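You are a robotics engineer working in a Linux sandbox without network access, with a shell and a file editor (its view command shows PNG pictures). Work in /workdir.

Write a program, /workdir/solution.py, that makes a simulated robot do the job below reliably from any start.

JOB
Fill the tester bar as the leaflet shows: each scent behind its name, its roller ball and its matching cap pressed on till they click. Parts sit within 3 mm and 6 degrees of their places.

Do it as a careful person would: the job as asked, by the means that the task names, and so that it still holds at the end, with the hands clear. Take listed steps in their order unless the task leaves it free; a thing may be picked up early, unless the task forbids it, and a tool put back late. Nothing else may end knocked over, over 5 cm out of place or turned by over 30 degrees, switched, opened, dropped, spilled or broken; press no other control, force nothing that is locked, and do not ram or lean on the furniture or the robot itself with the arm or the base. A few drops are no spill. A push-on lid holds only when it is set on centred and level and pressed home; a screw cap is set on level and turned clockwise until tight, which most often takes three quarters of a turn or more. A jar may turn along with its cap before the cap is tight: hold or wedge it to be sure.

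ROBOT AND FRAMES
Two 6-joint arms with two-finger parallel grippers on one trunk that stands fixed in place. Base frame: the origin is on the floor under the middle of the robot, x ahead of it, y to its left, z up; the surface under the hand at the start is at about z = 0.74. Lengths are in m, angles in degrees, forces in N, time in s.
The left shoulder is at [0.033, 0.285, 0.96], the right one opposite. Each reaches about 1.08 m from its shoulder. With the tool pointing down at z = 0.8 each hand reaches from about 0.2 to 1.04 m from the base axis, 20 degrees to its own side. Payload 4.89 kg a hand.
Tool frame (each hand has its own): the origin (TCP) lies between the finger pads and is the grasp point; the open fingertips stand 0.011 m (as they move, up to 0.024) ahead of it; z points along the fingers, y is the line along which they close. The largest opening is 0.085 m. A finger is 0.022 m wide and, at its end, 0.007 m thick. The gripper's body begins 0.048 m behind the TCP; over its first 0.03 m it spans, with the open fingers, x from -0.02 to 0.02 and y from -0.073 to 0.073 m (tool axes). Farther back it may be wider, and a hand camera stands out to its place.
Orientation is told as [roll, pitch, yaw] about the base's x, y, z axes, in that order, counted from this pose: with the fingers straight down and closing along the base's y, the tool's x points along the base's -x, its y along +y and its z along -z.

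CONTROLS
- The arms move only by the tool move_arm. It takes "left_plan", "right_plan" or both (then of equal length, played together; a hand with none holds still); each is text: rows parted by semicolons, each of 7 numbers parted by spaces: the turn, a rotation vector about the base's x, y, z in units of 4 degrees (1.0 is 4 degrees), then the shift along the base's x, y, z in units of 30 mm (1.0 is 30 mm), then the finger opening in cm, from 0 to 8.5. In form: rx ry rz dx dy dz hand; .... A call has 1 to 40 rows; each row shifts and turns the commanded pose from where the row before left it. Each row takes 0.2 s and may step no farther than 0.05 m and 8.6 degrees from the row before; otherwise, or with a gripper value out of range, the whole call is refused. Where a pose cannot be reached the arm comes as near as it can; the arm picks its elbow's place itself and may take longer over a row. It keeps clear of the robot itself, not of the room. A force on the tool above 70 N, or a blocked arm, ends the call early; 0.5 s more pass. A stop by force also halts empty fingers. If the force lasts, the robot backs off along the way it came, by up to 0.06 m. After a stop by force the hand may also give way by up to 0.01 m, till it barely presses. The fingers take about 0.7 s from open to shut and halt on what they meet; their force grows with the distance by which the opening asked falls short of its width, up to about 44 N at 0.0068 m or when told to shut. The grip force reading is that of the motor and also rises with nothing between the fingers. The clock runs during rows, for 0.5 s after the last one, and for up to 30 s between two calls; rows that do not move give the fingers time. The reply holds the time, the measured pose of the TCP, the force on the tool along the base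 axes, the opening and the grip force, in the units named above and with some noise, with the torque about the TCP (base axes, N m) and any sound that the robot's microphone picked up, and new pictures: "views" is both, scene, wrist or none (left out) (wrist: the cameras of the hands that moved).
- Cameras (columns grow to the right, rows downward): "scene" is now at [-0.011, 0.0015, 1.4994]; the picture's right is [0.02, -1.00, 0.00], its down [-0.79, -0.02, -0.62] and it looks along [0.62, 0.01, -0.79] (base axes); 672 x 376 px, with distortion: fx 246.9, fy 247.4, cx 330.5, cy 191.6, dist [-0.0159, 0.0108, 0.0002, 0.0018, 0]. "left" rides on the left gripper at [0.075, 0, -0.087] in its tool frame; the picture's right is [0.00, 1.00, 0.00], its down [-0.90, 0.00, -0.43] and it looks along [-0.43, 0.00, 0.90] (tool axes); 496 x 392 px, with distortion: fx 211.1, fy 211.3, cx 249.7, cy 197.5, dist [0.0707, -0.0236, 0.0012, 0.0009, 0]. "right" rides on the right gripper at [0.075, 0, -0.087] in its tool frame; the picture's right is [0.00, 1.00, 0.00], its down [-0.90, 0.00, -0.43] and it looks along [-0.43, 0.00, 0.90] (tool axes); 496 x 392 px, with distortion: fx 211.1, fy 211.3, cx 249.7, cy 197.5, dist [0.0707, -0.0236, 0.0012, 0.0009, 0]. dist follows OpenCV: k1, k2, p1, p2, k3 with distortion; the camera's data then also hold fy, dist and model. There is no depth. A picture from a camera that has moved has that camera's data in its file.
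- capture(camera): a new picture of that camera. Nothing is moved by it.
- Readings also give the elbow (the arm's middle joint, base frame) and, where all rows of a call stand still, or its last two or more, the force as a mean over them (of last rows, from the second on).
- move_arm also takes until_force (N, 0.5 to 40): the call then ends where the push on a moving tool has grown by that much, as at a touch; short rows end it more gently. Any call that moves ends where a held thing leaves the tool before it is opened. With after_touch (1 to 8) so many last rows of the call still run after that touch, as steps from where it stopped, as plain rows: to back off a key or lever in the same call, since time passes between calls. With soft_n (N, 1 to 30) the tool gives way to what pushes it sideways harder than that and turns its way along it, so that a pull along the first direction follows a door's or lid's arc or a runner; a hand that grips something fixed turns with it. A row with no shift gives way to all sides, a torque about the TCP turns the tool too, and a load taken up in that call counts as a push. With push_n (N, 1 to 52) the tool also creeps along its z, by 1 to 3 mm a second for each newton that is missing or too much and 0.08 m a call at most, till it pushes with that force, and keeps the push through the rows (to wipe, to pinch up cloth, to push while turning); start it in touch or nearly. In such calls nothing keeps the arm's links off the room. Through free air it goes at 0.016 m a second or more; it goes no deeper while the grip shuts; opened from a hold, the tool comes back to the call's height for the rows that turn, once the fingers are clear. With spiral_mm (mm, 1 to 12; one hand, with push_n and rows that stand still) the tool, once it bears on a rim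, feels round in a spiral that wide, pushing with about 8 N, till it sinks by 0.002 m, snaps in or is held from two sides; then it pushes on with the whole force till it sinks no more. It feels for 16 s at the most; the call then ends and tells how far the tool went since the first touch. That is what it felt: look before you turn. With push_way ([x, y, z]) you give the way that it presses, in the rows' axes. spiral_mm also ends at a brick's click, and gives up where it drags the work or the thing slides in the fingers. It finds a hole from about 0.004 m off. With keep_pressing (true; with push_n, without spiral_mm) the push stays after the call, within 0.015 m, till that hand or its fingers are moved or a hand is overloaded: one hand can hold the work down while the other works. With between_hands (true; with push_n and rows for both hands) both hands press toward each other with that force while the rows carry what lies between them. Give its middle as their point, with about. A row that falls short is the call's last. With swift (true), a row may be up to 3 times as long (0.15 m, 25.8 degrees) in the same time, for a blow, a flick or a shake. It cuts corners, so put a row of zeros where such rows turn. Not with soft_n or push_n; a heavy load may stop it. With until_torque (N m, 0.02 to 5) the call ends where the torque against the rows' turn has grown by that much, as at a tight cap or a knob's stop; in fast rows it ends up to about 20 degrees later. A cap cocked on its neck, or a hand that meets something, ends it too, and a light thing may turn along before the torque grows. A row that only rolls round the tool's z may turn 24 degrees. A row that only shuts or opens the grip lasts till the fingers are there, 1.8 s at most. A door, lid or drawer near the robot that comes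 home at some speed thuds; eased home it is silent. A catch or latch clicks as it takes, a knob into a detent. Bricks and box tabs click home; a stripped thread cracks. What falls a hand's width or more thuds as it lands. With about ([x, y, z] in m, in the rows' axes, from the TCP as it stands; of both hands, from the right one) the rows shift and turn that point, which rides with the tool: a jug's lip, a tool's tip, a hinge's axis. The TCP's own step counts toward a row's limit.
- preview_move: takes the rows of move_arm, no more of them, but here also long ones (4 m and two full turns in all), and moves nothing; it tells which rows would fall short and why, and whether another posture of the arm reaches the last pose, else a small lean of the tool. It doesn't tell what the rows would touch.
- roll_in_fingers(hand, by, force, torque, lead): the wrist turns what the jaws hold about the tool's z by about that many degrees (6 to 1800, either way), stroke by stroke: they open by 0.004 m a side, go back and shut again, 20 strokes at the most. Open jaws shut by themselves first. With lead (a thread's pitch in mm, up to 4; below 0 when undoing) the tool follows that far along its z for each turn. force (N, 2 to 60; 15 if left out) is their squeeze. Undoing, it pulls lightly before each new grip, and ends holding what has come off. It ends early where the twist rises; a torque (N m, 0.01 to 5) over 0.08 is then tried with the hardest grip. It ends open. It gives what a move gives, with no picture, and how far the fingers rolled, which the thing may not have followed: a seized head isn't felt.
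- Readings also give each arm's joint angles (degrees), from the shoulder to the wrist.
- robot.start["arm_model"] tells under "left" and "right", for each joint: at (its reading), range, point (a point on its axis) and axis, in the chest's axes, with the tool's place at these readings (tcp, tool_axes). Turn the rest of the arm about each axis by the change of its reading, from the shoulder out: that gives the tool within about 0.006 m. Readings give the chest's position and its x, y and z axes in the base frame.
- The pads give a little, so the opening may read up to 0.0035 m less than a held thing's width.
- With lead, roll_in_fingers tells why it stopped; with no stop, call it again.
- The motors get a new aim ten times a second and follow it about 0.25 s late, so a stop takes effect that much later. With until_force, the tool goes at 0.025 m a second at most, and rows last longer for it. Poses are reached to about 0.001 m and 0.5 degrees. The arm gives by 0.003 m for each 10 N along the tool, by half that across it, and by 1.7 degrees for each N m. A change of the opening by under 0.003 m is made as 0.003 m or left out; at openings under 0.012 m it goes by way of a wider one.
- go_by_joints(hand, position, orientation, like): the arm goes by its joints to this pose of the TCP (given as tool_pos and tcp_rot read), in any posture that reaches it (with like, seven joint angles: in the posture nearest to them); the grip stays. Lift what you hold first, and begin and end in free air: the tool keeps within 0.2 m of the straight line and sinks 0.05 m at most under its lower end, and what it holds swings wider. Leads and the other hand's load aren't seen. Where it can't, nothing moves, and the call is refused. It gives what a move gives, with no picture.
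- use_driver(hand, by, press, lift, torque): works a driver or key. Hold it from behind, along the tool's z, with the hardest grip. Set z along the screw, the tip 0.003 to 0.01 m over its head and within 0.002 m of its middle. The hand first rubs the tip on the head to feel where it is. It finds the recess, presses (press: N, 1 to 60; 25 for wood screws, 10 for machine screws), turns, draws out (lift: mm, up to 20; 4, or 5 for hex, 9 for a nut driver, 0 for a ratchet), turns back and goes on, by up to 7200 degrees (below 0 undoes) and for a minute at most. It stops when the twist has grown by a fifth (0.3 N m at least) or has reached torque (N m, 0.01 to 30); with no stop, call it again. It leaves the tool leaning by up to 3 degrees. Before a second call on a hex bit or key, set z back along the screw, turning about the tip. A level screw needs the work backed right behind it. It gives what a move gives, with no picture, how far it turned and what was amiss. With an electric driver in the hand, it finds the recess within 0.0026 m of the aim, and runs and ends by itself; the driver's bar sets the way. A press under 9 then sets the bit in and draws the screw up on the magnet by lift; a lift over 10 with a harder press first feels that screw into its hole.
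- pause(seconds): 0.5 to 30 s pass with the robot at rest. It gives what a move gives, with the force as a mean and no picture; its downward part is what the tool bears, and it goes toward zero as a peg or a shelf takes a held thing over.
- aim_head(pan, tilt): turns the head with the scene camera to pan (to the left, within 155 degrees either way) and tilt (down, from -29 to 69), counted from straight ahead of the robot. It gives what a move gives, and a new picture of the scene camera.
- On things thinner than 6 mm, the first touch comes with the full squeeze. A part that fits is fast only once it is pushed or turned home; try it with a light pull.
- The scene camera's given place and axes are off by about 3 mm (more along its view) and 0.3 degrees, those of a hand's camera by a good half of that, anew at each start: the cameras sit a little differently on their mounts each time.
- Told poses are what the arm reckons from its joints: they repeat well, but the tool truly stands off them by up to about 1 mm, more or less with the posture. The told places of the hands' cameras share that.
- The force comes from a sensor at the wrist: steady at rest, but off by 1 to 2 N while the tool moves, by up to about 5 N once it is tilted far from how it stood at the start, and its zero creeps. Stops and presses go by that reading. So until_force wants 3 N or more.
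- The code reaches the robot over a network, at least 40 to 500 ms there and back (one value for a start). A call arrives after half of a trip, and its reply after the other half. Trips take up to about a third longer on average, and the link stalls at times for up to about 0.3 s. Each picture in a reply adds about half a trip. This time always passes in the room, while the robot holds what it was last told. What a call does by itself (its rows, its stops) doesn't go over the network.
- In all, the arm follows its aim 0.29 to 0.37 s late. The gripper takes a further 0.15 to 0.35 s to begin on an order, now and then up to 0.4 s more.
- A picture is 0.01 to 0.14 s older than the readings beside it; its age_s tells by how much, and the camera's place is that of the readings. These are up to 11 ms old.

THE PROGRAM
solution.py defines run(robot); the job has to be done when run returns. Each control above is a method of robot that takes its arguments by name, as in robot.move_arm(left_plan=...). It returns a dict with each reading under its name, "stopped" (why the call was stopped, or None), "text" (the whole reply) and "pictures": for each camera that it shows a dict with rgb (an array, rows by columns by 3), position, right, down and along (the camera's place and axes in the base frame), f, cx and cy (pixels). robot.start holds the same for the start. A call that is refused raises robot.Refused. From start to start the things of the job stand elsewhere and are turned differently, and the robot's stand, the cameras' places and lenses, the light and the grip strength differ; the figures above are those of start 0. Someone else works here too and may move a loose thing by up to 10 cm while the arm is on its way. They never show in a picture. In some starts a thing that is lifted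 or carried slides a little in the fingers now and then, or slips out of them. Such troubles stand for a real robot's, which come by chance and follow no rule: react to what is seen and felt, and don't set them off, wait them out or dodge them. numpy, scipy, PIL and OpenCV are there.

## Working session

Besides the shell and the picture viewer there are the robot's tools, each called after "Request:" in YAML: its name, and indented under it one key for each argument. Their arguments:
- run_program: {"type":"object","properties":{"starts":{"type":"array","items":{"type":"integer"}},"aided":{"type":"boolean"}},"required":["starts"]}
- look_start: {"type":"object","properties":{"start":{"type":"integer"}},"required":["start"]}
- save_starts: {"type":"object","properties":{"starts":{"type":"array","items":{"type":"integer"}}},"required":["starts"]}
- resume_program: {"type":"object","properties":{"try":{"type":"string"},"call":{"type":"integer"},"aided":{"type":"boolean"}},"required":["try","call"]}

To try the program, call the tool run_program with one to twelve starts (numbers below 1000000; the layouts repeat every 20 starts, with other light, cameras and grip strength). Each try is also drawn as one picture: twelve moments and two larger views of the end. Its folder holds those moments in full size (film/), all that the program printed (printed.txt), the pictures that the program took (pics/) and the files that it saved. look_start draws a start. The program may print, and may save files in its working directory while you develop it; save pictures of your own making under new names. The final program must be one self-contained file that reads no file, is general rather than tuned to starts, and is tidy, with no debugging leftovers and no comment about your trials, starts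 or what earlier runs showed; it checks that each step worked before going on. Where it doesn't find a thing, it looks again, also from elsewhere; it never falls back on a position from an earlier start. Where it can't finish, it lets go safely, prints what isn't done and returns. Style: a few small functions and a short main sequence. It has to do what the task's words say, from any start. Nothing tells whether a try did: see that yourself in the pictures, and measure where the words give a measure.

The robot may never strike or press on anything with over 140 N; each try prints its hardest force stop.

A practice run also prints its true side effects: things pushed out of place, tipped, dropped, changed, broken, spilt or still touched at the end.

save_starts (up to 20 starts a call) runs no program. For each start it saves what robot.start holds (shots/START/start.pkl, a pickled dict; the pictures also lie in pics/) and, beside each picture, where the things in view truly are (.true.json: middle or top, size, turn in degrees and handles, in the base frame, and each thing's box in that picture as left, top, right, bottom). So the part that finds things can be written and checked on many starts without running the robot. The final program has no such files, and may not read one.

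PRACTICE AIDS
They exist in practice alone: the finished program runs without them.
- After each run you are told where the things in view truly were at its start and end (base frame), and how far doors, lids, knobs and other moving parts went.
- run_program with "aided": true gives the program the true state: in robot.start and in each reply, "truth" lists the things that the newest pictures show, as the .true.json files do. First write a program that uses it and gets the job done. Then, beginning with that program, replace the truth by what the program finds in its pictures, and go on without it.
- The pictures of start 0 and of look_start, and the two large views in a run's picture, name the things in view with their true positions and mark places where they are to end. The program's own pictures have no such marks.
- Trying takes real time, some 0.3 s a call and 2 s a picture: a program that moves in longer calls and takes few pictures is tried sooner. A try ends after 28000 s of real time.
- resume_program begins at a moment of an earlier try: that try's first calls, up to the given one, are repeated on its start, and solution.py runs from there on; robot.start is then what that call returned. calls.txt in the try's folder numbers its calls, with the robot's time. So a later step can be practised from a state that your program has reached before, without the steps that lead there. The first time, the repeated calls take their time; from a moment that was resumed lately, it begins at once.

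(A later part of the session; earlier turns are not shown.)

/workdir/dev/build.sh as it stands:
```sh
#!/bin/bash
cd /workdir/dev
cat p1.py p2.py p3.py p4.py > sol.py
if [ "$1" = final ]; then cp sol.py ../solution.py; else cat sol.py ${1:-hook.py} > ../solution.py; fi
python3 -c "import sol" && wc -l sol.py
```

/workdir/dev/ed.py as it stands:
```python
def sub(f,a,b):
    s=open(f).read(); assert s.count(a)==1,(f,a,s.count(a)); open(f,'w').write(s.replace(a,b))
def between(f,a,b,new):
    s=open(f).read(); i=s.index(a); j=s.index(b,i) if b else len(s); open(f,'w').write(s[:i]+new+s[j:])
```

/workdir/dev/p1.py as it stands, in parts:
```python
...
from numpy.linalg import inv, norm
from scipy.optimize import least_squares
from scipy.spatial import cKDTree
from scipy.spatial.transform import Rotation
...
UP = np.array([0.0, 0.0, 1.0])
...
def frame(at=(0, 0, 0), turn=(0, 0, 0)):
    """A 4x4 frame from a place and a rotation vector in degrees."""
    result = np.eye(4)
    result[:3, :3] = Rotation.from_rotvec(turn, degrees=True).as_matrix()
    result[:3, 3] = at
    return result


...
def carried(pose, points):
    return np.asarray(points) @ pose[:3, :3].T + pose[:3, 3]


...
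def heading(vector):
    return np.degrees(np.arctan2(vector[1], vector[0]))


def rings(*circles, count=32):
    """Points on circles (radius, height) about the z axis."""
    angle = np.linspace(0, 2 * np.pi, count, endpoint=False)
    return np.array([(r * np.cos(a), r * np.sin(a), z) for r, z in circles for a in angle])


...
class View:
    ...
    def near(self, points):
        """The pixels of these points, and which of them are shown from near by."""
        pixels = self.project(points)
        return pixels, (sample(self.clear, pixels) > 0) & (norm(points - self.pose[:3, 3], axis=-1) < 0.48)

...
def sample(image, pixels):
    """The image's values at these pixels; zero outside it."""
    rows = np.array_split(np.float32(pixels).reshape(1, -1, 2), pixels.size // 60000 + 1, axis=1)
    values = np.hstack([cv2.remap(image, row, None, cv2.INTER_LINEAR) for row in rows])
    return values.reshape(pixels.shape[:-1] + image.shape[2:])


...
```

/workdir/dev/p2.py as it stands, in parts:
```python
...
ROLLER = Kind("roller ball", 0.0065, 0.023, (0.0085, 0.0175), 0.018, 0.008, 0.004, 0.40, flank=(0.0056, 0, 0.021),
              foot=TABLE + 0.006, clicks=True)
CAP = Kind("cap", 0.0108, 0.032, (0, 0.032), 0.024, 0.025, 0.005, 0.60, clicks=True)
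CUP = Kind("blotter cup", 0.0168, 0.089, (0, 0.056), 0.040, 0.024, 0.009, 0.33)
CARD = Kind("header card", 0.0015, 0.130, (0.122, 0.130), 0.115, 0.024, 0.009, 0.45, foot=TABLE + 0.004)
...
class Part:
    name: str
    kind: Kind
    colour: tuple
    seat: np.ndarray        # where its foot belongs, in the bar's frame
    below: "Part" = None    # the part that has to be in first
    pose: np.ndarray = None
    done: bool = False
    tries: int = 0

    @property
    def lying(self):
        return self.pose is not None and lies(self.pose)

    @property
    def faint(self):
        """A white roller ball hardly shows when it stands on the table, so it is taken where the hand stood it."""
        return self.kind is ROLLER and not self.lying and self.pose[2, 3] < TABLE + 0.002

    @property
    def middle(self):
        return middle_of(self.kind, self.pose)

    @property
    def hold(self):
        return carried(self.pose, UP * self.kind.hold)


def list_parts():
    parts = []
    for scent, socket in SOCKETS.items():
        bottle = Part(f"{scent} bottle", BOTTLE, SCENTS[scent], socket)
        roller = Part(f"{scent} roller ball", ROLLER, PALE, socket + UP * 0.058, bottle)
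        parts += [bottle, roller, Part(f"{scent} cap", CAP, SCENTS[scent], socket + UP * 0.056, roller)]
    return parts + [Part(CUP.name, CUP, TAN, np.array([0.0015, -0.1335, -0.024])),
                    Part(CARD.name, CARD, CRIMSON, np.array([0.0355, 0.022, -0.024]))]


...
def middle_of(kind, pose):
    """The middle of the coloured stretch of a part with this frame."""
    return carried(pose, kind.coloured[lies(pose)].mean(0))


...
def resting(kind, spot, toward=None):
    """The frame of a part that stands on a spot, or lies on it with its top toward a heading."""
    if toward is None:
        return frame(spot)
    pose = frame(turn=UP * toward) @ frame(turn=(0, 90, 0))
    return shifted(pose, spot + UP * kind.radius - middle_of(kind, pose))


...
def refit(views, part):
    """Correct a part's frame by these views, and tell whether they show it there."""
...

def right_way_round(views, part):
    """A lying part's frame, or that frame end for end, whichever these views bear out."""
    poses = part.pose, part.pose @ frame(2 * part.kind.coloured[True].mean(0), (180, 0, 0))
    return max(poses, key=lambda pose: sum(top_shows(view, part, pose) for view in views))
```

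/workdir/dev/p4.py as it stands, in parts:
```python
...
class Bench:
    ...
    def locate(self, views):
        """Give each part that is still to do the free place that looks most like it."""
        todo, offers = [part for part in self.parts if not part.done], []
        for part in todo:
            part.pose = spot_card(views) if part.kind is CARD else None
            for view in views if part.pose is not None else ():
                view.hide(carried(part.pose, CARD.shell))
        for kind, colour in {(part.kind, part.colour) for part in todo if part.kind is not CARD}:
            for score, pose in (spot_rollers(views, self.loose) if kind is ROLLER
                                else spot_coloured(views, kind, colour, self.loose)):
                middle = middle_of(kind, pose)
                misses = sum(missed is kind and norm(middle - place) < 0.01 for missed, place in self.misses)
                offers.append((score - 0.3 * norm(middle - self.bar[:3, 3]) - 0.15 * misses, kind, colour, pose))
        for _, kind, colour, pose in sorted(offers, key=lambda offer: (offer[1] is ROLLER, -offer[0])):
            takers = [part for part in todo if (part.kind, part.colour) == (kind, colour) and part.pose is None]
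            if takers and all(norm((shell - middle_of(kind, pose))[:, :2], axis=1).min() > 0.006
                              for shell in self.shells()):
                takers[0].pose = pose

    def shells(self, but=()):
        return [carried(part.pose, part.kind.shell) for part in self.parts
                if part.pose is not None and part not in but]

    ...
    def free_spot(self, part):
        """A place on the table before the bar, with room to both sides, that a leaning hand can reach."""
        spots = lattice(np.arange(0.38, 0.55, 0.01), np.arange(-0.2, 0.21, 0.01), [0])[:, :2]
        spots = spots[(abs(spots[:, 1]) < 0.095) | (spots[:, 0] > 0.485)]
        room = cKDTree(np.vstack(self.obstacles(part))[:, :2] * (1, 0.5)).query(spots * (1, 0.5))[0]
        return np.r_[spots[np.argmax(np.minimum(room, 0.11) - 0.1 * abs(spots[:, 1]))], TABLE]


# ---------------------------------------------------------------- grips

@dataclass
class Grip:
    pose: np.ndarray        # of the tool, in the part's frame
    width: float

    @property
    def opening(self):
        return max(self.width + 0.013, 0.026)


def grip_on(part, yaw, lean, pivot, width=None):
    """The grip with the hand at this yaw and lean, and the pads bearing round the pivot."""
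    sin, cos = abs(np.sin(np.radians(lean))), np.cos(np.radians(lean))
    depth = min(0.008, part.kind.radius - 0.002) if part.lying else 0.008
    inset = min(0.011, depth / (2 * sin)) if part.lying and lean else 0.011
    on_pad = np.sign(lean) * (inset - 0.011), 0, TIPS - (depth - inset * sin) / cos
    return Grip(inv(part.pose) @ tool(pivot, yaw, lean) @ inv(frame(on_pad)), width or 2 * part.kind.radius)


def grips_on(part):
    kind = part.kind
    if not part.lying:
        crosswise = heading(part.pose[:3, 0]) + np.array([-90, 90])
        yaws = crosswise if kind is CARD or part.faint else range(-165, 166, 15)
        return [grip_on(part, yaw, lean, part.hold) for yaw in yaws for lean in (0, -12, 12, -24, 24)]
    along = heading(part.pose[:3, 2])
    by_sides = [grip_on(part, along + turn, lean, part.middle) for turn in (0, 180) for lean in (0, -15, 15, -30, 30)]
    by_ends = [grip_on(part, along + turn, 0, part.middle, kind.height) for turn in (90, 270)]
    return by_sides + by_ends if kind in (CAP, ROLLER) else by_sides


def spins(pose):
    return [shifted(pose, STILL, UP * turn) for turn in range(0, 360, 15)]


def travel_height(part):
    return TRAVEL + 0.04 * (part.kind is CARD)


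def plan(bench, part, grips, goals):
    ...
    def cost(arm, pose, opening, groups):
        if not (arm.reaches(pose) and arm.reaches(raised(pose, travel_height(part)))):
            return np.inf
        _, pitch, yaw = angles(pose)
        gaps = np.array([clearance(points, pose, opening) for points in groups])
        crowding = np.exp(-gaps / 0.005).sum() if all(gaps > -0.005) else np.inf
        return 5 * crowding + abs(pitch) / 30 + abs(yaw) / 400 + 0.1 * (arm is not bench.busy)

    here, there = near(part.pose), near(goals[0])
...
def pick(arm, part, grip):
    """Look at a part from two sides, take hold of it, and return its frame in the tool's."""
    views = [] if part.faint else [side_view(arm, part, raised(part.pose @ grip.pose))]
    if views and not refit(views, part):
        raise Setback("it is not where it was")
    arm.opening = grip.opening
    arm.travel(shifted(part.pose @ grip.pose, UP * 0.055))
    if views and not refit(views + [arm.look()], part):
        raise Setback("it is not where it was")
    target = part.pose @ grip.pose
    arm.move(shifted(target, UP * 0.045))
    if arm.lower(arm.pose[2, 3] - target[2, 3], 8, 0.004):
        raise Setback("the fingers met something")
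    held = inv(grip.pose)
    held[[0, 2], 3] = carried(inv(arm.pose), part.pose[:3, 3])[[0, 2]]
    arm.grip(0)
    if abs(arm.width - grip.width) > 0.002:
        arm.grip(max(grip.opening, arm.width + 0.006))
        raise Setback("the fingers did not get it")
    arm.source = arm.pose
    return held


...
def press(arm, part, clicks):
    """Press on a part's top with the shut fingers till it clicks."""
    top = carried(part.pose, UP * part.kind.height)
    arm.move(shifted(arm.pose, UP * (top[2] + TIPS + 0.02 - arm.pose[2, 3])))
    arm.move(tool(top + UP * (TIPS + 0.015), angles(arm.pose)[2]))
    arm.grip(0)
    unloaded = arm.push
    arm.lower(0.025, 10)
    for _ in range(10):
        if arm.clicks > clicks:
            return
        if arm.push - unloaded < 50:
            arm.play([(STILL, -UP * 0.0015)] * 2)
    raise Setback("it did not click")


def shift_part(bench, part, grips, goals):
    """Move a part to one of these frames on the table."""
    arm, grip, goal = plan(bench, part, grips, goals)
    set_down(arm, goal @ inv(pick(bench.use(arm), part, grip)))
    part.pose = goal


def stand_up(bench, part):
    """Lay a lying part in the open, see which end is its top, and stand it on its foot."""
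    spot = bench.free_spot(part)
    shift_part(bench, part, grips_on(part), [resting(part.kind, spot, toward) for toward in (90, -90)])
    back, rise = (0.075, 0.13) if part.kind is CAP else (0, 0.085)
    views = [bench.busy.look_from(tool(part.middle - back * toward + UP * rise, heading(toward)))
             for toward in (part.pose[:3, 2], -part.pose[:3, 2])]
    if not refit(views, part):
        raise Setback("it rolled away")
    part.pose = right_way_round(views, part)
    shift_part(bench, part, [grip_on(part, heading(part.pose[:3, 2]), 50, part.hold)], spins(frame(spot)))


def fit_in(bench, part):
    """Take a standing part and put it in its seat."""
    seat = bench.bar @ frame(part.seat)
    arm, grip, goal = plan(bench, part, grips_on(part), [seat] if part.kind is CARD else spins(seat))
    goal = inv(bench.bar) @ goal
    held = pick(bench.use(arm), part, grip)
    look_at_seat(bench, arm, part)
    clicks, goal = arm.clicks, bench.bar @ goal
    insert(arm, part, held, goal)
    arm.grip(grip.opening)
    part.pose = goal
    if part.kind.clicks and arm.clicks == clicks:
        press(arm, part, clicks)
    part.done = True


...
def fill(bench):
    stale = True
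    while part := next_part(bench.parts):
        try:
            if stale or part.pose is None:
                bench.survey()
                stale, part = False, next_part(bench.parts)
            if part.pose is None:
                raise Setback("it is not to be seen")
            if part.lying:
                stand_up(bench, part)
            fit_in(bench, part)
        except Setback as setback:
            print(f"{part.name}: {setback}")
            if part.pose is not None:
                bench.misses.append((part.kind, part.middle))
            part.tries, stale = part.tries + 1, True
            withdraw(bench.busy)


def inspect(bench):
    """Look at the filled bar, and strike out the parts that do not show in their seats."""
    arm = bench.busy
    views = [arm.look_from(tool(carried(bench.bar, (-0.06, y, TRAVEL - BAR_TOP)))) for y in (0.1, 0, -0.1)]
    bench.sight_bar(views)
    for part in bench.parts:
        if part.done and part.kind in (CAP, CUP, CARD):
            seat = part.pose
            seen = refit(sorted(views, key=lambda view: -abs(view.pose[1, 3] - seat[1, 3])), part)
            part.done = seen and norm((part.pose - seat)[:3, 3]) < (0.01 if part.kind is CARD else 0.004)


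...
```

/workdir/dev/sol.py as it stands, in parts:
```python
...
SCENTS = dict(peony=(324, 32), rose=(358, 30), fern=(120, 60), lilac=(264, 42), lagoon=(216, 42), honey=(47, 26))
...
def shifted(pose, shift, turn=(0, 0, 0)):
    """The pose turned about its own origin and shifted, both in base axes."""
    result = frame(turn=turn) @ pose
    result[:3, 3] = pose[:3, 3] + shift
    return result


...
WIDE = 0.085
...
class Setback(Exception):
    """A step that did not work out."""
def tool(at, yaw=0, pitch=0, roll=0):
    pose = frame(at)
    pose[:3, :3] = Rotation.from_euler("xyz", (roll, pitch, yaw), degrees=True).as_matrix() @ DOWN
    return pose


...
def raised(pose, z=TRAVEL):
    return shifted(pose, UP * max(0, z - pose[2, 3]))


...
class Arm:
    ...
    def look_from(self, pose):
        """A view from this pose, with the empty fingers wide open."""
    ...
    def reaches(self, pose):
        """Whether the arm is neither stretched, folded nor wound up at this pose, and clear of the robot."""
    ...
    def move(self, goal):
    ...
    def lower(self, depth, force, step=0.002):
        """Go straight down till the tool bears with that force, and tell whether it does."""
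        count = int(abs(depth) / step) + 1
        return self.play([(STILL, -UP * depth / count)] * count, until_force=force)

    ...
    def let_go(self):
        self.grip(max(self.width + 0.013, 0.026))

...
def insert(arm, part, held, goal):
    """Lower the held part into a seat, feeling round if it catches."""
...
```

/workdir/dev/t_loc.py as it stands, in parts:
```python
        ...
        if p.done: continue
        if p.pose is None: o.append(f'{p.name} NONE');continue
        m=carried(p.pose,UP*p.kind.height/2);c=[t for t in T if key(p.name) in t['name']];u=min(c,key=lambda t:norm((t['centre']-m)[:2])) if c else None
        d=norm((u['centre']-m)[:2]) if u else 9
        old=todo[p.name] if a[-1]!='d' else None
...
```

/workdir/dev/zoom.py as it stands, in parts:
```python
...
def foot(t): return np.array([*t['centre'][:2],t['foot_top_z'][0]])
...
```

```bash
cd /workdir/dev; cp p2.py p2_v3.py; cp p4.py p4_v3.py; cat ed.py; python3 - <<'EOF'
from ed import *
sub('p1.py','from scipy.optimize import least_squares\n','')
sub('p2.py','''    done: bool = False
    tries: int = 0
''','''    upturned: bool = False
    done: bool = False
    tries: int = 0
''')
sub('p2.py','''def list_parts():''','''@dataclass
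class Offer:
    """A frame at which the pictures may show a part of this kind and colour."""
    score: float
    kind: Kind
    colour: tuple
    pose: np.ndarray

    def within(self, shell):
        return norm((shell - middle_of(self.kind, self.pose))[:, :2], axis=1).min() < 0.006

    def worth(self, offers):
        """The score, less what it costs the other part of this colour to do without the place."""
        rivals = [other for other in offers if other.colour == self.colour and other.kind is not self.kind]
        spared = [other for other in rivals if not other.within(carried(self.pose, self.kind.shell))]
        best, best_left = (max((other.score for other in group), default=0) for group in (rivals, spared))
        return self.score - best + best_left


def list_parts():''')
sub('p2.py','''def right_way_round(''','''def shows_hollow(views, pose):
    """Whether a standing cap shows a dark hollow within its rim, and so stands upside down."""
    ratios = []
    for view in views:
        pixels, shown = view.near(carried(pose, [CAP.telltale, rings((0.0095, CAP.height), count=16)]))
        if shown.all():
            inside, rim = np.median(sample(view.rgb.max(2), pixels), axis=1)
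            ratios.append(inside / rim)
    return np.median(ratios or [1]) < 0.7


def right_way_round(''')
between('p4.py','''                offers.append((score - 0.3''','''    def shells(self''','''                score -= 0.3 * norm(middle - self.bar[:3, 3]) + 0.15 * misses
                offers.append(Offer(score, kind, colour, pose))
        for offer in sorted(offers, key=lambda offer: (offer.kind is ROLLER, -offer.worth(offers))):
            for part in todo:
                if (part.pose is None and (part.kind, part.colour) == (offer.kind, offer.colour)
                        and not any(map(offer.within, self.shells()))):
                    part.pose = offer.pose
                    part.upturned = part.kind is CAP and not part.lying and shows_hollow(views, part.pose)

''')
sub('p4.py','''        return max(self.width + 0.013, 0.026)


def grip_on''','''        return WIDE if self.width > 0.05 else max(self.width + 0.013, 0.026)


def grip_on''')
between('p4.py','''    along = heading(part.pose[:3, 2])
''','''def spins(''','''    along, across = heading(part.pose[:3, 2]), np.cross(UP, part.pose[:3, 2])
    by_sides = [grip_on(part, along + turn, lean, part.middle) for turn in (0, 180) for lean in (0, -15, 15, -30, 30)]
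    by_ends = [grip_on(part, along + turn, 0, part.middle + aside * across, kind.height)
               for turn in (90, 270) for aside in (0, -0.005, 0.005)]
    return by_sides if kind is CUP else by_sides + by_ends


''')
sub('p4.py','''        if not (arm.reaches(pose) and arm.reaches(raised(pose, travel_height(part)))):''','''        if pose[2, 2] > -0.635 or not (arm.reaches(pose) and arm.reaches(raised(pose, travel_height(part)))):''')
sub('p4.py','''abs(pitch) / 30 + abs(yaw) / 400 + 0.1''','''abs(pitch) / 30 + abs(yaw) / 400 + 5 * opening + 0.1''')
sub('p4.py','''    if arm.lower(arm.pose[2, 3] - target[2, 3], 8, 0.004):
''','''    unloaded = arm.push
    if arm.lower(arm.pose[2, 3] - target[2, 3], 8, 0.004) or arm.push > unloaded + 3.5:
''')
between('p4.py','def stand_up(','def fit_in(','''def lay_down(bench, part, spot):
    """Lay a part on a spot, across the robot's way."""
    goals = [resting(part.kind, spot, toward) for toward in (90, -90)]
    if part.lying:
        shift_part(bench, part, grips_on(part), goals)
    else:
        grips = [grip_on(part, yaw, -40, part.middle) for yaw in YAWS]
        shift_part(bench, part, grips, [goal @ spin for goal in goals for spin in spins(np.eye(4))])


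def stand_up(bench, part):
    """Lay a part in the open, see which end is its top, and stand it on its foot."""
    spot = bench.free_spot(part)
    lay_down(bench, part, spot)
    back, rise = (0.075, 0.13) if part.kind is CAP else (0, 0.085)
    views = [bench.busy.look_from(tool(part.middle - back * toward + UP * rise, heading(toward)))
             for toward in (part.pose[:3, 2], -part.pose[:3, 2])]
    if not refit(views, part):
        raise Setback("it rolled away")
    part.pose = right_way_round(views, part)
    pivot = carried(part.pose, UP * 0.0155) if part.kind is ROLLER else part.hold
    shift_part(bench, part, [grip_on(part, heading(part.pose[:3, 2]), 50, pivot)], spins(frame(spot)))


''')
sub('p4.py','else range(-165, 166, 15)','else YAWS')
sub('p4.py','''# ---------------------------------------------------------------- grips

''','''# ---------------------------------------------------------------- grips

YAWS = range(-165, 166, 15)


''')
sub('p4.py','''            if part.lying:
                stand_up''','''            if part.lying or part.upturned:
                stand_up''')
sub('p4.py','(0.01 if part.kind is CARD else 0.004)','(0.004 if part.kind is CAP else 0.01)')
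EOF
grep -n "least_squares" p?.py; ./build.sh; diff p4_v3.py p4.py | head -120
```

```text
def sub(f,a,b):
    s=open(f).read(); assert s.count(a)==1,(f,a,s.count(a)); open(f,'w').write(s.replace(a,b))
def between(f,a,b,new):
    s=open(f).read(); i=s.index(a); j=s.index(b,i) if b else len(s); open(f,'w').write(s[:i]+new+s[j:])
1086 sol.py
108,113c108,115
<                 offers.append((score - 0.3 * norm(middle - self.bar[:3, 3]) - 0.15 * misses, kind, colour, pose))
<         for _, kind, colour, pose in sorted(offers, key=lambda offer: (offer[1] is ROLLER, -offer[0])):
<             takers = [part for part in todo if (part.kind, part.colour) == (kind, colour) and part.pose is None]
<             if takers and all(norm((shell - middle_of(kind, pose))[:, :2], axis=1).min() > 0.006
<                               for shell in self.shells()):
<                 takers[0].pose = pose
---
>                 score -= 0.3 * norm(middle - self.bar[:3, 3]) + 0.15 * misses
>                 offers.append(Offer(score, kind, colour, pose))
>         for offer in sorted(offers, key=lambda offer: (offer.kind is ROLLER, -offer.worth(offers))):
>             for part in todo:
>                 if (part.pose is None and (part.kind, part.colour) == (offer.kind, offer.colour)
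>                         and not any(map(offer.within, self.shells()))):
>                     part.pose = offer.pose
>                     part.upturned = part.kind is CAP and not part.lying and shows_hollow(views, part.pose)
133a136,138
> YAWS = range(-165, 166, 15)
> 
> 
141c146
<         return max(self.width + 0.013, 0.026)
---
>         return WIDE if self.width > 0.05 else max(self.width + 0.013, 0.026)
157c162
<         yaws = crosswise if kind is CARD or part.faint else range(-165, 166, 15)
---
>         yaws = crosswise if kind is CARD or part.faint else YAWS
159c164
<     along = heading(part.pose[:3, 2])
---
>     along, across = heading(part.pose[:3, 2]), np.cross(UP, part.pose[:3, 2])
161,162c166,168
<     by_ends = [grip_on(part, along + turn, 0, part.middle, kind.height) for turn in (90, 270)]
<     return by_sides + by_ends if kind in (CAP, ROLLER) else by_sides
---
>     by_ends = [grip_on(part, along + turn, 0, part.middle + aside * across, kind.height)
>                for turn in (90, 270) for aside in (0, -0.005, 0.005)]
>     return by_sides if kind is CUP else by_sides + by_ends
180c186
<         if not (arm.reaches(pose) and arm.reaches(raised(pose, travel_height(part)))):
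---
>         if pose[2, 2] > -0.635 or not (arm.reaches(pose) and arm.reaches(raised(pose, travel_height(part)))):
185c191
<         return 5 * crowding + abs(pitch) / 30 + abs(yaw) / 400 + 0.1 * (arm is not bench.busy)
---
>         return 5 * crowding + abs(pitch) / 30 + abs(yaw) / 400 + 5 * opening + 0.1 * (arm is not bench.busy)
226c232,233
<     if arm.lower(arm.pose[2, 3] - target[2, 3], 8, 0.004):
---
>     unloaded = arm.push
>     if arm.lower(arm.pose[2, 3] - target[2, 3], 8, 0.004) or arm.push > unloaded + 3.5:
301a309,318
> def lay_down(bench, part, spot):
>     """Lay a part on a spot, across the robot's way."""
>     goals = [resting(part.kind, spot, toward) for toward in (90, -90)]
>     if part.lying:
>         shift_part(bench, part, grips_on(part), goals)
>     else:
>         grips = [grip_on(part, yaw, -40, part.middle) for yaw in YAWS]
>         shift_part(bench, part, grips, [goal @ spin for goal in goals for spin in spins(np.eye(4))])
> 
> 
303c320
<     """Lay a lying part in the open, see which end is its top, and stand it on its foot."""
---
>     """Lay a part in the open, see which end is its top, and stand it on its foot."""
305c322
<     shift_part(bench, part, grips_on(part), [resting(part.kind, spot, toward) for toward in (90, -90)])
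---
>     lay_down(bench, part, spot)
312c329,330
<     shift_part(bench, part, [grip_on(part, heading(part.pose[:3, 2]), 50, part.hold)], spins(frame(spot)))
---
>     pivot = carried(part.pose, UP * 0.0155) if part.kind is ROLLER else part.hold
>     shift_part(bench, part, [grip_on(part, heading(part.pose[:3, 2]), 50, pivot)], spins(frame(spot)))
359c377
<             if part.lying:
---
>             if part.lying or part.upturned:
379c397
<             part.done = seen and norm((part.pose - seat)[:3, 3]) < (0.01 if part.kind is CARD else 0.004)
---
>             part.done = seen and norm((part.pose - seat)[:3, 3]) < (0.004 if part.kind is CAP else 0.01)
```

```bash
cd /workdir/dev; python3 - <<'EOF'
from ed import *
sub('p4.py','''        crowding = np.exp(-gaps / 0.005).sum() if all(gaps > -0.005) else np.inf
        return 5 * crowding + abs(pitch) / 30 + abs(yaw) / 400 + 5 * opening + 0.1 * (arm is not bench.busy)
''','''        crowding = np.exp(-np.minimum(gaps, 0.025) / 0.005).sum() if all(gaps > -0.005) else np.inf
        strain = abs(pitch) / 30 + abs(yaw) / 400 + 5 * opening + 0.1 * (arm is not bench.busy)
        return np.round(5 * crowding + strain, 3)
''')
sub('t_loc.py',"        if p.pose is None: o.append(f'{p.name} NONE');continue\n","        if p.pose is None: o.append(f'{p.name} NONE');continue\n        if p.upturned: o.append(f'{p.name} UPTURNED')\n")
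EOF
./build.sh; (python3 t_loc.py 87:1 87:2 98:18 98 96 91 86 79 75 70 71 > /tmp/o1.txt 2>&1 &) ; python3 t_loc.py 96:1 96:2 91:1 86:1 86:2 75:1 79:1 74 76 78 76:2 > /tmp/o2.txt 2>&1; sleep 20; cat /tmp/o1.txt /tmp/o2.txt
```

```text
1087 sol.py
87:1 36s (fern bottle lying ok 10) | header card S [0.756 0.142 0.809] ? 5 (0.809, 2)
87:2 26s (fern bottle lying ok 10) | header card S [0.756 0.142 0.809] ? 5 (0.809, 2)
98:18 17s lilac cap UPTURNED | lilac cap S [0.537 0.095 0.757] ? 1 (0.756, 180) | honey roller ball NONE | header card S [0.758 0.086 0.809] ? 4 (0.809, 2)
98 41s header card S [0.758 0.086 0.809] ? 4 (0.809, 2)
96 41s header card S [0.742 0.258 0.809] ? 5 (0.809, 2)
91 43s header card S [0.756 0.032 0.809] ? 5 (0.809, 2)
86 44s header card S [0.776 0.192 0.809] ? 6 (0.809, 2)
79 42s header card S [0.76  0.2   0.809] ? 6 (0.809, 2)
75 52s header card S [0.816 0.11  0.809] ? 6 (0.809, 2)
70 44s header card S [0.758 0.184 0.809] ? 4 (0.809, 2)
96:1 45s (peony bottle lying ok 10) | header card S [0.742 0.258 0.809] ? 5 (0.809, 2)
96:2 24s header card S [0.742 0.258 0.809] ? 5 (0.809, 2)
91:1 31s header card S [0.756 0.032 0.809] ? 5 (0.809, 2)
86:1 32s header card S [0.776 0.194 0.809] ? 5 (0.809, 2)
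86:2 24s header card S [0.776 0.192 0.809] ? 6 (0.809, 2)
75:1 32s (honey bottle lying ok 1) | header card S [0.814 0.112 0.809] ? 7 (0.809, 2)
79:1 31s (honey bottle lying ok 10) | header card S [0.76  0.198 0.809] ? 5 (0.809, 3)
74 42s header card S [0.708 0.234 0.809] ? 4 (0.809, 2)
76 42s 
78 41s header card S [0.756 0.084 0.809] ? 6 (0.809, 2)
76:2 26s 
```

```bash
cd /workdir/dev; cat > e10.py <<'EOF'
_carry, _DROP = carry, {}
def carry(arm, part, pose):
    if not _DROP:
        rng = np.random.default_rng(int(arm.robot.start['left_tool_pos'][0] * 1e4)); S = list(SCENTS)
        for n in [f'{rng.choice(S)} bottle', f'{S[rng.integers(0, 4)]} roller ball', f'{rng.choice(S)} cap']:
            _DROP[n] = rng.uniform(.04, .11)
    h = _DROP.get(part.name)
    if h:
        _DROP[part.name] = 0
        arm.move(shifted(arm.pose, UP * h)); arm.let_go(); arm.move(raised(arm.pose))
        raise Setback('let go on purpose')
    _carry(arm, part, pose)
_rwr, _su, _FLIP = right_way_round, stand_up, [1]
def right_way_round(views, part):
    pose = _rwr(views, part)
    if part.kind is CAP and _FLIP[0] == 1:
        _FLIP[0] = 2
        return pose @ frame(2 * part.kind.coloured[True].mean(0), (180, 0, 0))
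    return pose
def stand_up(bench, part):
    _su(bench, part)
    if _FLIP[0] == 2:
        _FLIP[0] = 0
        raise Setback('upturned on purpose')
EOF
cat hook.py e10.py > /tmp/h.py; ./build.sh /tmp/h.py; python3 -c "
import sys; sys.path.insert(0,'/workdir'); import solution"; free -m
```

```text
1087 sol.py
               total        used        free      shared  buff/cache   available
Mem:            3984         387        3290          13         553        3597
Swap:              0           0           0
```

Request:
run_program:
  starts: [80,83,88,92,95,99]
  aided: true

```text
start 80: the program ran to its end; ended at 1934 s after 1295 calls; force stops 0; side effects: none; picture: runs/015_start80/film.png
truly, at the start (base frame, m): tester bar middle [0.55, -0.015, 0.757], turned -90.0 degrees; peony tester bottle middle [0.428, -0.066, 0.773], turned 170.0 degrees; rose tester bottle middle [0.695, 0.025, 0.773], turned -100.0 degrees; fern tester bottle middle [0.626, 0.289, 0.773], turned 59.0 degrees; lilac tester bottle middle [0.343, 0.166, 0.773], turned 29.0 degrees; lagoon tester bottle middle [0.804, 0.212, 0.773], turned 34.0 degrees; honey tester bottle middle [0.424, -0.017, 0.773], turned -121.0 degrees; blotter cup middle [0.725, -0.273, 0.784], turned -141.0 degrees; header card middle [0.717, 0.172, 0.809], turned -86.0 degrees; roller ball middle [0.629, -0.251, 0.757], turned -67.0 degrees; tester cap middle [0.712, -0.037, 0.751], turned -18.0 degrees; roller ball middle [0.648, -0.295, 0.757], turned -67.0 degrees; tester cap middle [0.651, 0.025, 0.756], turned -87.0 degrees; roller ball middle [0.587, -0.268, 0.757], turned -67.0 degrees; tester cap middle [0.646, 0.14, 0.751], turned -129.0 degrees; roller ball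 middle [0.606, -0.313, 0.757], turned -67.0 degrees
truly, at the end (base frame, m): tester bar middle [0.55, -0.015, 0.757], turned -90.0 degrees; peony tester bottle middle [0.546, 0.117, 0.783], turned -130.0 degrees; rose tester bottle middle [0.546, 0.073, 0.783], turned -39.0 degrees; fern tester bottle middle [0.546, 0.029, 0.783], turned 75.0 degrees; lilac tester bottle middle [0.546, -0.015, 0.783], turned 119.0 degrees; lagoon tester bottle middle [0.546, -0.059, 0.783], turned 101.0 degrees; honey tester bottle middle [0.546, -0.103, 0.783], turned -139.0 degrees; blotter cup middle [0.552, -0.148, 0.794], turned 143.0 degrees; header card middle [0.586, 0.007, 0.815], turned -90.0 degrees; tester cap middle [0.546, 0.117, 0.822], turned -112.0 degrees; tester cap middle [0.546, 0.073, 0.822], turned 3.0 degrees; tester cap middle [0.546, 0.029, 0.822], turned -167.0 degrees; tester cap middle [0.546, -0.015, 0.822], turned -88.0 degrees; tester cap middle [0.546, -0.059, 0.822], turned 61.0 degrees; tester cap middle [0.546, -0.103, 0.822], turned 171.0 degrees; clear cover middle [0.585, 0.397, 0.777], turned 0.0 degrees
157 lilac bottle: let go on purpose
258 honey bottle: stopped in row 4 (left hand): the held thing left the tool; the commanded pose is now the measured one
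496 lilac roller ball: let go on purpose
793 peony cap: upturned on purpose
877 fern cap: it is not where it was
1103 fern cap: let go on purpose
1295 The tester bar is filled.

start 83: the program ran to its end; ended at 1862 s after 1069 calls; force stops 0; side effects: none; picture: runs/015_start83/film.png
truly, at the start (base frame, m): tester bar middle [0.596, -0.029, 0.757], turned -90.0 degrees; peony tester bottle middle [0.433, 0.138, 0.773], turned 27.0 degrees; rose tester bottle middle [0.445, 0.028, 0.773], turned -139.0 degrees; fern tester bottle middle [0.708, 0.156, 0.773], turned 44.0 degrees; lilac tester bottle middle [0.501, -0.064, 0.773], turned 125.0 degrees; lagoon tester bottle middle [0.797, 0.015, 0.773], turned -154.0 degrees; honey tester bottle middle [0.864, 0.134, 0.773], turned -17.0 degrees; blotter cup middle [0.561, -0.403, 0.784], turned 54.0 degrees; header card middle [0.769, 0.201, 0.809], turned -93.0 degrees; roller ball middle [0.66, -0.24, 0.757], turned -83.0 degrees; tester cap middle [0.712, -0.099, 0.756], turned -76.0 degrees; roller ball middle [0.666, -0.288, 0.757], turned -83.0 degrees; tester cap middle [0.724, 0.017, 0.756], turned -113.0 degrees; roller ball middle [0.614, -0.246, 0.757], turned -83.0 degrees; tester cap middle [0.68, 0.102, 0.751], turned 176.0 degrees; roller ball middle [0.62, -0.294, 0.757], turned -83.0 degrees
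truly, at the end (base frame, m): tester bar middle [0.597, -0.029, 0.757], turned -90.0 degrees; peony tester bottle middle [0.592, 0.103, 0.783], turned 28.0 degrees; rose tester bottle middle [0.593, 0.059, 0.783], turned 140.0 degrees; fern tester bottle middle [0.592, 0.015, 0.783], turned 118.0 degrees; lilac tester bottle middle [0.593, -0.029, 0.783], turned 50.0 degrees; lagoon tester bottle middle [0.593, -0.073, 0.783], turned 136.0 degrees; honey tester bottle middle [0.593, -0.117, 0.783], turned 58.0 degrees; blotter cup middle [0.599, -0.163, 0.795], turned -21.0 degrees; header card middle [0.632, -0.007, 0.815], turned -90.0 degrees; tester cap middle [0.592, 0.103, 0.822], turned 107.0 degrees; tester cap middle [0.593, 0.059, 0.822], turned 172.0 degrees; tester cap middle [0.592, 0.015, 0.822], turned -95.0 degrees; tester cap middle [0.593, -0.029, 0.822], turned 118.0 degrees; tester cap middle [0.593, -0.073, 0.822], turned -172.0 degrees; tester cap middle [0.593, -0.117, 0.822], turned -37.0 degrees; rose box middle [0.615, 0.625, 0.777], turned -90.0 degrees
171 lagoon bottle: let go on purpose
290 peony roller ball: let go on purpose
527 peony cap: the fingers did not get it
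703 fern cap: upturned on purpose
835 peony cap: let go on purpose
1069 The tester bar is filled.

start 88: the program ran to its end; ended at 2298 s after 1769 calls; force stops 0; side effects: none; picture: runs/015_start88/film.png
truly, at the start (base frame, m): tester bar middle [0.605, 0.002, 0.757], turned -90.0 degrees; peony tester bottle middle [0.772, 0.008, 0.773], turned -162.0 degrees; rose tester bottle middle [0.71, 0.198, 0.773], turned 17.0 degrees; fern tester bottle middle [0.851, 0.239, 0.773], turned 63.0 degrees; lilac tester bottle middle [0.927, 0.155, 0.773], turned -141.0 degrees; lagoon tester bottle middle [0.373, 0.147, 0.773], turned 106.0 degrees; honey tester bottle middle [0.479, -0.013, 0.773], turned 26.0 degrees; blotter cup middle [0.747, -0.147, 0.784], turned 107.0 degrees; header card middle [0.763, 0.186, 0.809], turned -90.0 degrees; roller ball middle [0.601, -0.233, 0.757], turned -68.0 degrees; tester cap middle [0.758, -0.055, 0.756], turned -115.0 degrees; roller ball middle [0.619, -0.278, 0.757], turned -68.0 degrees; tester cap middle [0.699, 0.023, 0.756], turned -106.0 degrees; roller ball middle [0.559, -0.251, 0.757], turned -68.0 degrees; tester cap middle [0.706, 0.136, 0.751], turned -133.0 degrees; roller ball middle [0.576, -0.295, 0.757], turned -68.0 degrees
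truly, at the end (base frame, m): tester bar middle [0.605, 0.002, 0.757], turned -90.0 degrees; peony tester bottle middle [0.6, 0.134, 0.783], turned 72.0 degrees; rose tester bottle middle [0.601, 0.09, 0.783], turned 16.0 degrees; fern tester bottle middle [0.601, 0.046, 0.783], turned -162.0 degrees; lilac tester bottle middle [0.601, 0.001, 0.783], turned 9.0 degrees; lagoon tester bottle middle [0.602, -0.042, 0.783], turned -179.0 degrees; honey tester bottle middle [0.601, -0.087, 0.783], turned -49.0 degrees; blotter cup middle [0.608, -0.132, 0.795], turned 33.0 degrees; header card middle [0.641, 0.03, 0.827], turned -90.0 degrees; tester cap middle [0.6, 0.134, 0.822], turned 120.0 degrees; tester cap middle [0.601, 0.09, 0.822], turned -137.0 degrees; roller ball middle [0.601, 0.046, 0.82], turned -127.0 degrees; tester cap middle [0.706, 0.136, 0.751], turned -133.0 degrees; tester cap middle [0.601, 0.001, 0.822], turned -12.0 degrees; tester cap middle [0.602, -0.042, 0.822], turned 171.0 degrees; tester cap middle [0.601, -0.087, 0.822], turned -78.0 degrees
103 peony bottle: it is not where it was
274 peony bottle: it is not where it was
356 peony bottle: let go on purpose
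515 rose roller ball: let go on purpose
742 peony cap: let go on purpose
922 fern cap: no hand can get at it
1035 peony cap: upturned on purpose
1105 fern cap: no hand can get at it
1253 fern cap: no hand can get at it
1335 fern cap: no hand can get at it
1415 fern cap: no hand can get at it
1490 fern cap: no hand can get at it
1656 header card: it did not go in
1769 Not done: fern cap, header card

start 92: the program ran to its end; ended at 1442 s after 982 calls; force stops 0; side effects: none; picture: runs/015_start92/film.png
truly, at the start (base frame, m): tester bar middle [0.59, -0.032, 0.757], turned -94.0 degrees; peony tester bottle middle [0.764, -0.091, 0.773], turned -156.0 degrees; rose tester bottle middle [0.493, -0.057, 0.773], turned 8.0 degrees; fern tester bottle middle [0.425, 0.166, 0.773], turned 71.0 degrees; lilac tester bottle middle [0.435, 0.226, 0.773], turned -137.0 degrees; lagoon tester bottle middle [0.46, 0.274, 0.773], turned 110.0 degrees; honey tester bottle middle [0.471, 0.182, 0.773], turned -105.0 degrees; blotter cup middle [0.766, -0.016, 0.784], turned -123.0 degrees; header card middle [0.814, 0.171, 0.809], turned -111.0 degrees; roller ball middle [0.622, -0.25, 0.757], turned -89.0 degrees; tester cap middle [0.719, -0.093, 0.756], turned -107.0 degrees; roller ball middle [0.623, -0.298, 0.757], turned -89.0 degrees; tester cap middle [0.705, 0.012, 0.756], turned -77.0 degrees; roller ball middle [0.576, -0.251, 0.757], turned -89.0 degrees; tester cap middle [0.685, 0.153, 0.751], turned 10.0 degrees; roller ball middle [0.577, -0.299, 0.757], turned -89.0 degrees
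truly, at the end (base frame, m): tester bar middle [0.59, -0.032, 0.757], turned -94.0 degrees; peony tester bottle middle [0.594, 0.1, 0.783], turned -105.0 degrees; rose tester bottle middle [0.592, 0.056, 0.783], turned 79.0 degrees; fern tester bottle middle [0.589, 0.012, 0.783], turned 112.0 degrees; lilac tester bottle middle [0.586, -0.031, 0.783], turned -75.0 degrees; lagoon tester bottle middle [0.583, -0.075, 0.783], turned 75.0 degrees; honey tester bottle middle [0.58, -0.119, 0.783], turned -29.0 degrees; blotter cup middle [0.582, -0.166, 0.795], turned 158.0 degrees; header card middle [0.627, -0.011, 0.815], turned -94.0 degrees; tester cap middle [0.594, 0.1, 0.822], turned -54.0 degrees; tester cap middle [0.592, 0.056, 0.822], turned 55.0 degrees; tester cap middle [0.589, 0.012, 0.822], turned -108.0 degrees; tester cap middle [0.586, -0.031, 0.822], turned -31.0 degrees; tester cap middle [0.583, -0.075, 0.822], turned -4.0 degrees; tester cap middle [0.58, -0.119, 0.822], turned -19.0 degrees; rose box middle [0.615, 0.625, 0.777], turned -90.0 degrees
173 lilac bottle: let go on purpose
338 rose roller ball: let go on purpose
553 peony cap: let go on purpose
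776 fern cap: upturned on purpose
982 The tester bar is filled.

start 95: the program ran to its end; ended at 2673 s after 1466 calls; force stops 0; side effects: none; picture: runs/015_start95/film.png
truly, at the start (base frame, m): tester bar middle [0.65, -0.065, 0.757], turned -90.0 degrees; peony tester bottle middle [0.76, 0.122, 0.773], turned 117.0 degrees; rose tester bottle middle [0.552, 0.193, 0.773], turned -24.0 degrees; fern tester bottle middle [0.54, 0.006, 0.773], turned 88.0 degrees; lilac tester bottle middle [0.784, 0.236, 0.773], turned -42.0 degrees; honey tester bottle middle [0.559, 0.099, 0.773], turned -165.0 degrees; blotter cup middle [0.535, -0.071, 0.784], turned 62.0 degrees; header card middle [0.821, 0.113, 0.809], turned -85.0 degrees; roller ball middle [0.631, -0.284, 0.757], turned -78.0 degrees; tester cap middle [0.745, -0.172, 0.756], turned -85.0 degrees; roller ball middle [0.641, -0.331, 0.757], turned -78.0 degrees; tester cap middle [0.735, -0.051, 0.756], turned -99.0 degrees; roller ball middle [0.586, -0.294, 0.757], turned -78.0 degrees; tester cap middle [0.754, 0.058, 0.756], turned -94.0 degrees; roller ball middle [0.596, -0.341, 0.757], turned -78.0 degrees; tester cap middle [0.71, -0.256, 0.751], turned -10.0 degrees
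truly, at the end (base frame, m): tester bar middle [0.651, -0.066, 0.757], turned -90.0 degrees; peony tester bottle middle [0.646, 0.066, 0.783], turned 117.0 degrees; rose tester bottle middle [0.647, 0.022, 0.783], turned 48.0 degrees; fern tester bottle middle [0.647, -0.022, 0.783], turned -148.0 degrees; lilac tester bottle middle [0.647, -0.066, 0.783], turned 34.0 degrees; lagoon tester bottle middle [0.648, -0.11, 0.783], turned -98.0 degrees; honey tester bottle middle [0.648, -0.154, 0.783], turned 120.0 degrees; blotter cup middle [0.654, -0.2, 0.795], turned -13.0 degrees; header card middle [0.687, -0.044, 0.815], turned -90.0 degrees; tester cap middle [0.646, 0.066, 0.822], turned -157.0 degrees; tester cap middle [0.647, 0.022, 0.822], turned 171.0 degrees; tester cap middle [0.647, -0.022, 0.822], turned -169.0 degrees; tester cap middle [0.647, -0.066, 0.822], turned 101.0 degrees; tester cap middle [0.648, -0.11, 0.822], turned 174.0 degrees; tester cap middle [0.648, -0.154, 0.822], turned -152.0 degrees; rose box middle [0.665, 0.575, 0.777], turned -90.0 degrees
141 fern bottle: let go on purpose
324 honey bottle: it did not go in
510 rose roller ball: let go on purpose
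652 lagoon roller ball: no hand can get at it
771 honey roller ball: stopped in row 5 (left hand): the held thing left the tool; the commanded pose is now the measured one
1032 lagoon cap: it is not where it was
1178 lilac cap: upturned on purpose
1318 lagoon cap: let go on purpose
1466 The tester bar is filled.

start 99: the program ran to its end; ended at 2820 s after 1541 calls; force stops 0; side effects: none; picture: runs/015_start99/film.png
truly, at the start (base frame, m): tester bar middle [0.618, -0.03, 0.757], turned -88.0 degrees; peony tester bottle middle [0.388, 0.227, 0.773], turned 34.0 degrees; rose tester bottle middle [0.71, 0.192, 0.773], turned 99.0 degrees; fern tester bottle middle [0.502, -0.02, 0.773], turned 98.0 degrees; lilac tester bottle middle [0.616, 0.167, 0.773], turned 78.0 degrees; lagoon tester bottle middle [0.494, 0.032, 0.773], turned 6.0 degrees; honey tester bottle middle [0.857, 0.183, 0.773], turned -28.0 degrees; blotter cup middle [0.76, -0.01, 0.784], turned -33.0 degrees; header card middle [0.766, 0.199, 0.809], turned -84.0 degrees; roller ball middle [0.71, -0.246, 0.757], turned -78.0 degrees; tester cap middle [0.735, -0.096, 0.756], turned -90.0 degrees; roller ball middle [0.72, -0.293, 0.757], turned -78.0 degrees; tester cap middle [0.699, 0.015, 0.756], turned -88.0 degrees; roller ball middle [0.665, -0.256, 0.757], turned -78.0 degrees; tester cap middle [0.7, 0.141, 0.756], turned -90.0 degrees; roller ball middle [0.675, -0.303, 0.757], turned -78.0 degrees
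truly, at the end (base frame, m): tester bar middle [0.618, -0.03, 0.757], turned -88.0 degrees; peony tester bottle middle [0.611, 0.101, 0.783], turned 36.0 degrees; rose tester bottle middle [0.612, 0.057, 0.783], turned 27.0 degrees; fern tester bottle middle [0.613, 0.013, 0.783], turned -129.0 degrees; lilac tester bottle middle [0.615, -0.031, 0.783], turned 36.0 degrees; lagoon tester bottle middle [0.616, -0.075, 0.783], turned -66.0 degrees; honey tester bottle middle [0.617, -0.118, 0.783], turned -40.0 degrees; blotter cup middle [0.624, -0.164, 0.795], turned -107.0 degrees; header card middle [0.651, -0.008, 0.815], turned -88.0 degrees; roller ball middle [0.512, -0.494, 0.752], turned -6.0 degrees; tester cap middle [0.611, 0.101, 0.822], turned 0.0 degrees; tester cap middle [0.612, 0.057, 0.822], turned -162.0 degrees; tester cap middle [0.613, 0.013, 0.822], turned 1.0 degrees; tester cap middle [0.615, -0.031, 0.822], turned 83.0 degrees; tester cap middle [0.616, -0.075, 0.822], turned -176.0 degrees; rose box middle [0.615, 0.625, 0.777], turned -90.0 degrees
143 fern bottle: let go on purpose
330 peony roller ball: let go on purpose
559 honey roller ball: it is not to be seen
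722 honey roller ball: it is not to be seen
793 honey roller ball: no hand can get at it
861 honey roller ball: it is not to be seen
934 honey roller ball: it is not to be seen
1005 honey roller ball: it is not to be seen
1088 peony cap: let go on purpose
1292 lilac cap: upturned on purpose
1541 Not done: honey roller ball, honey cap
```

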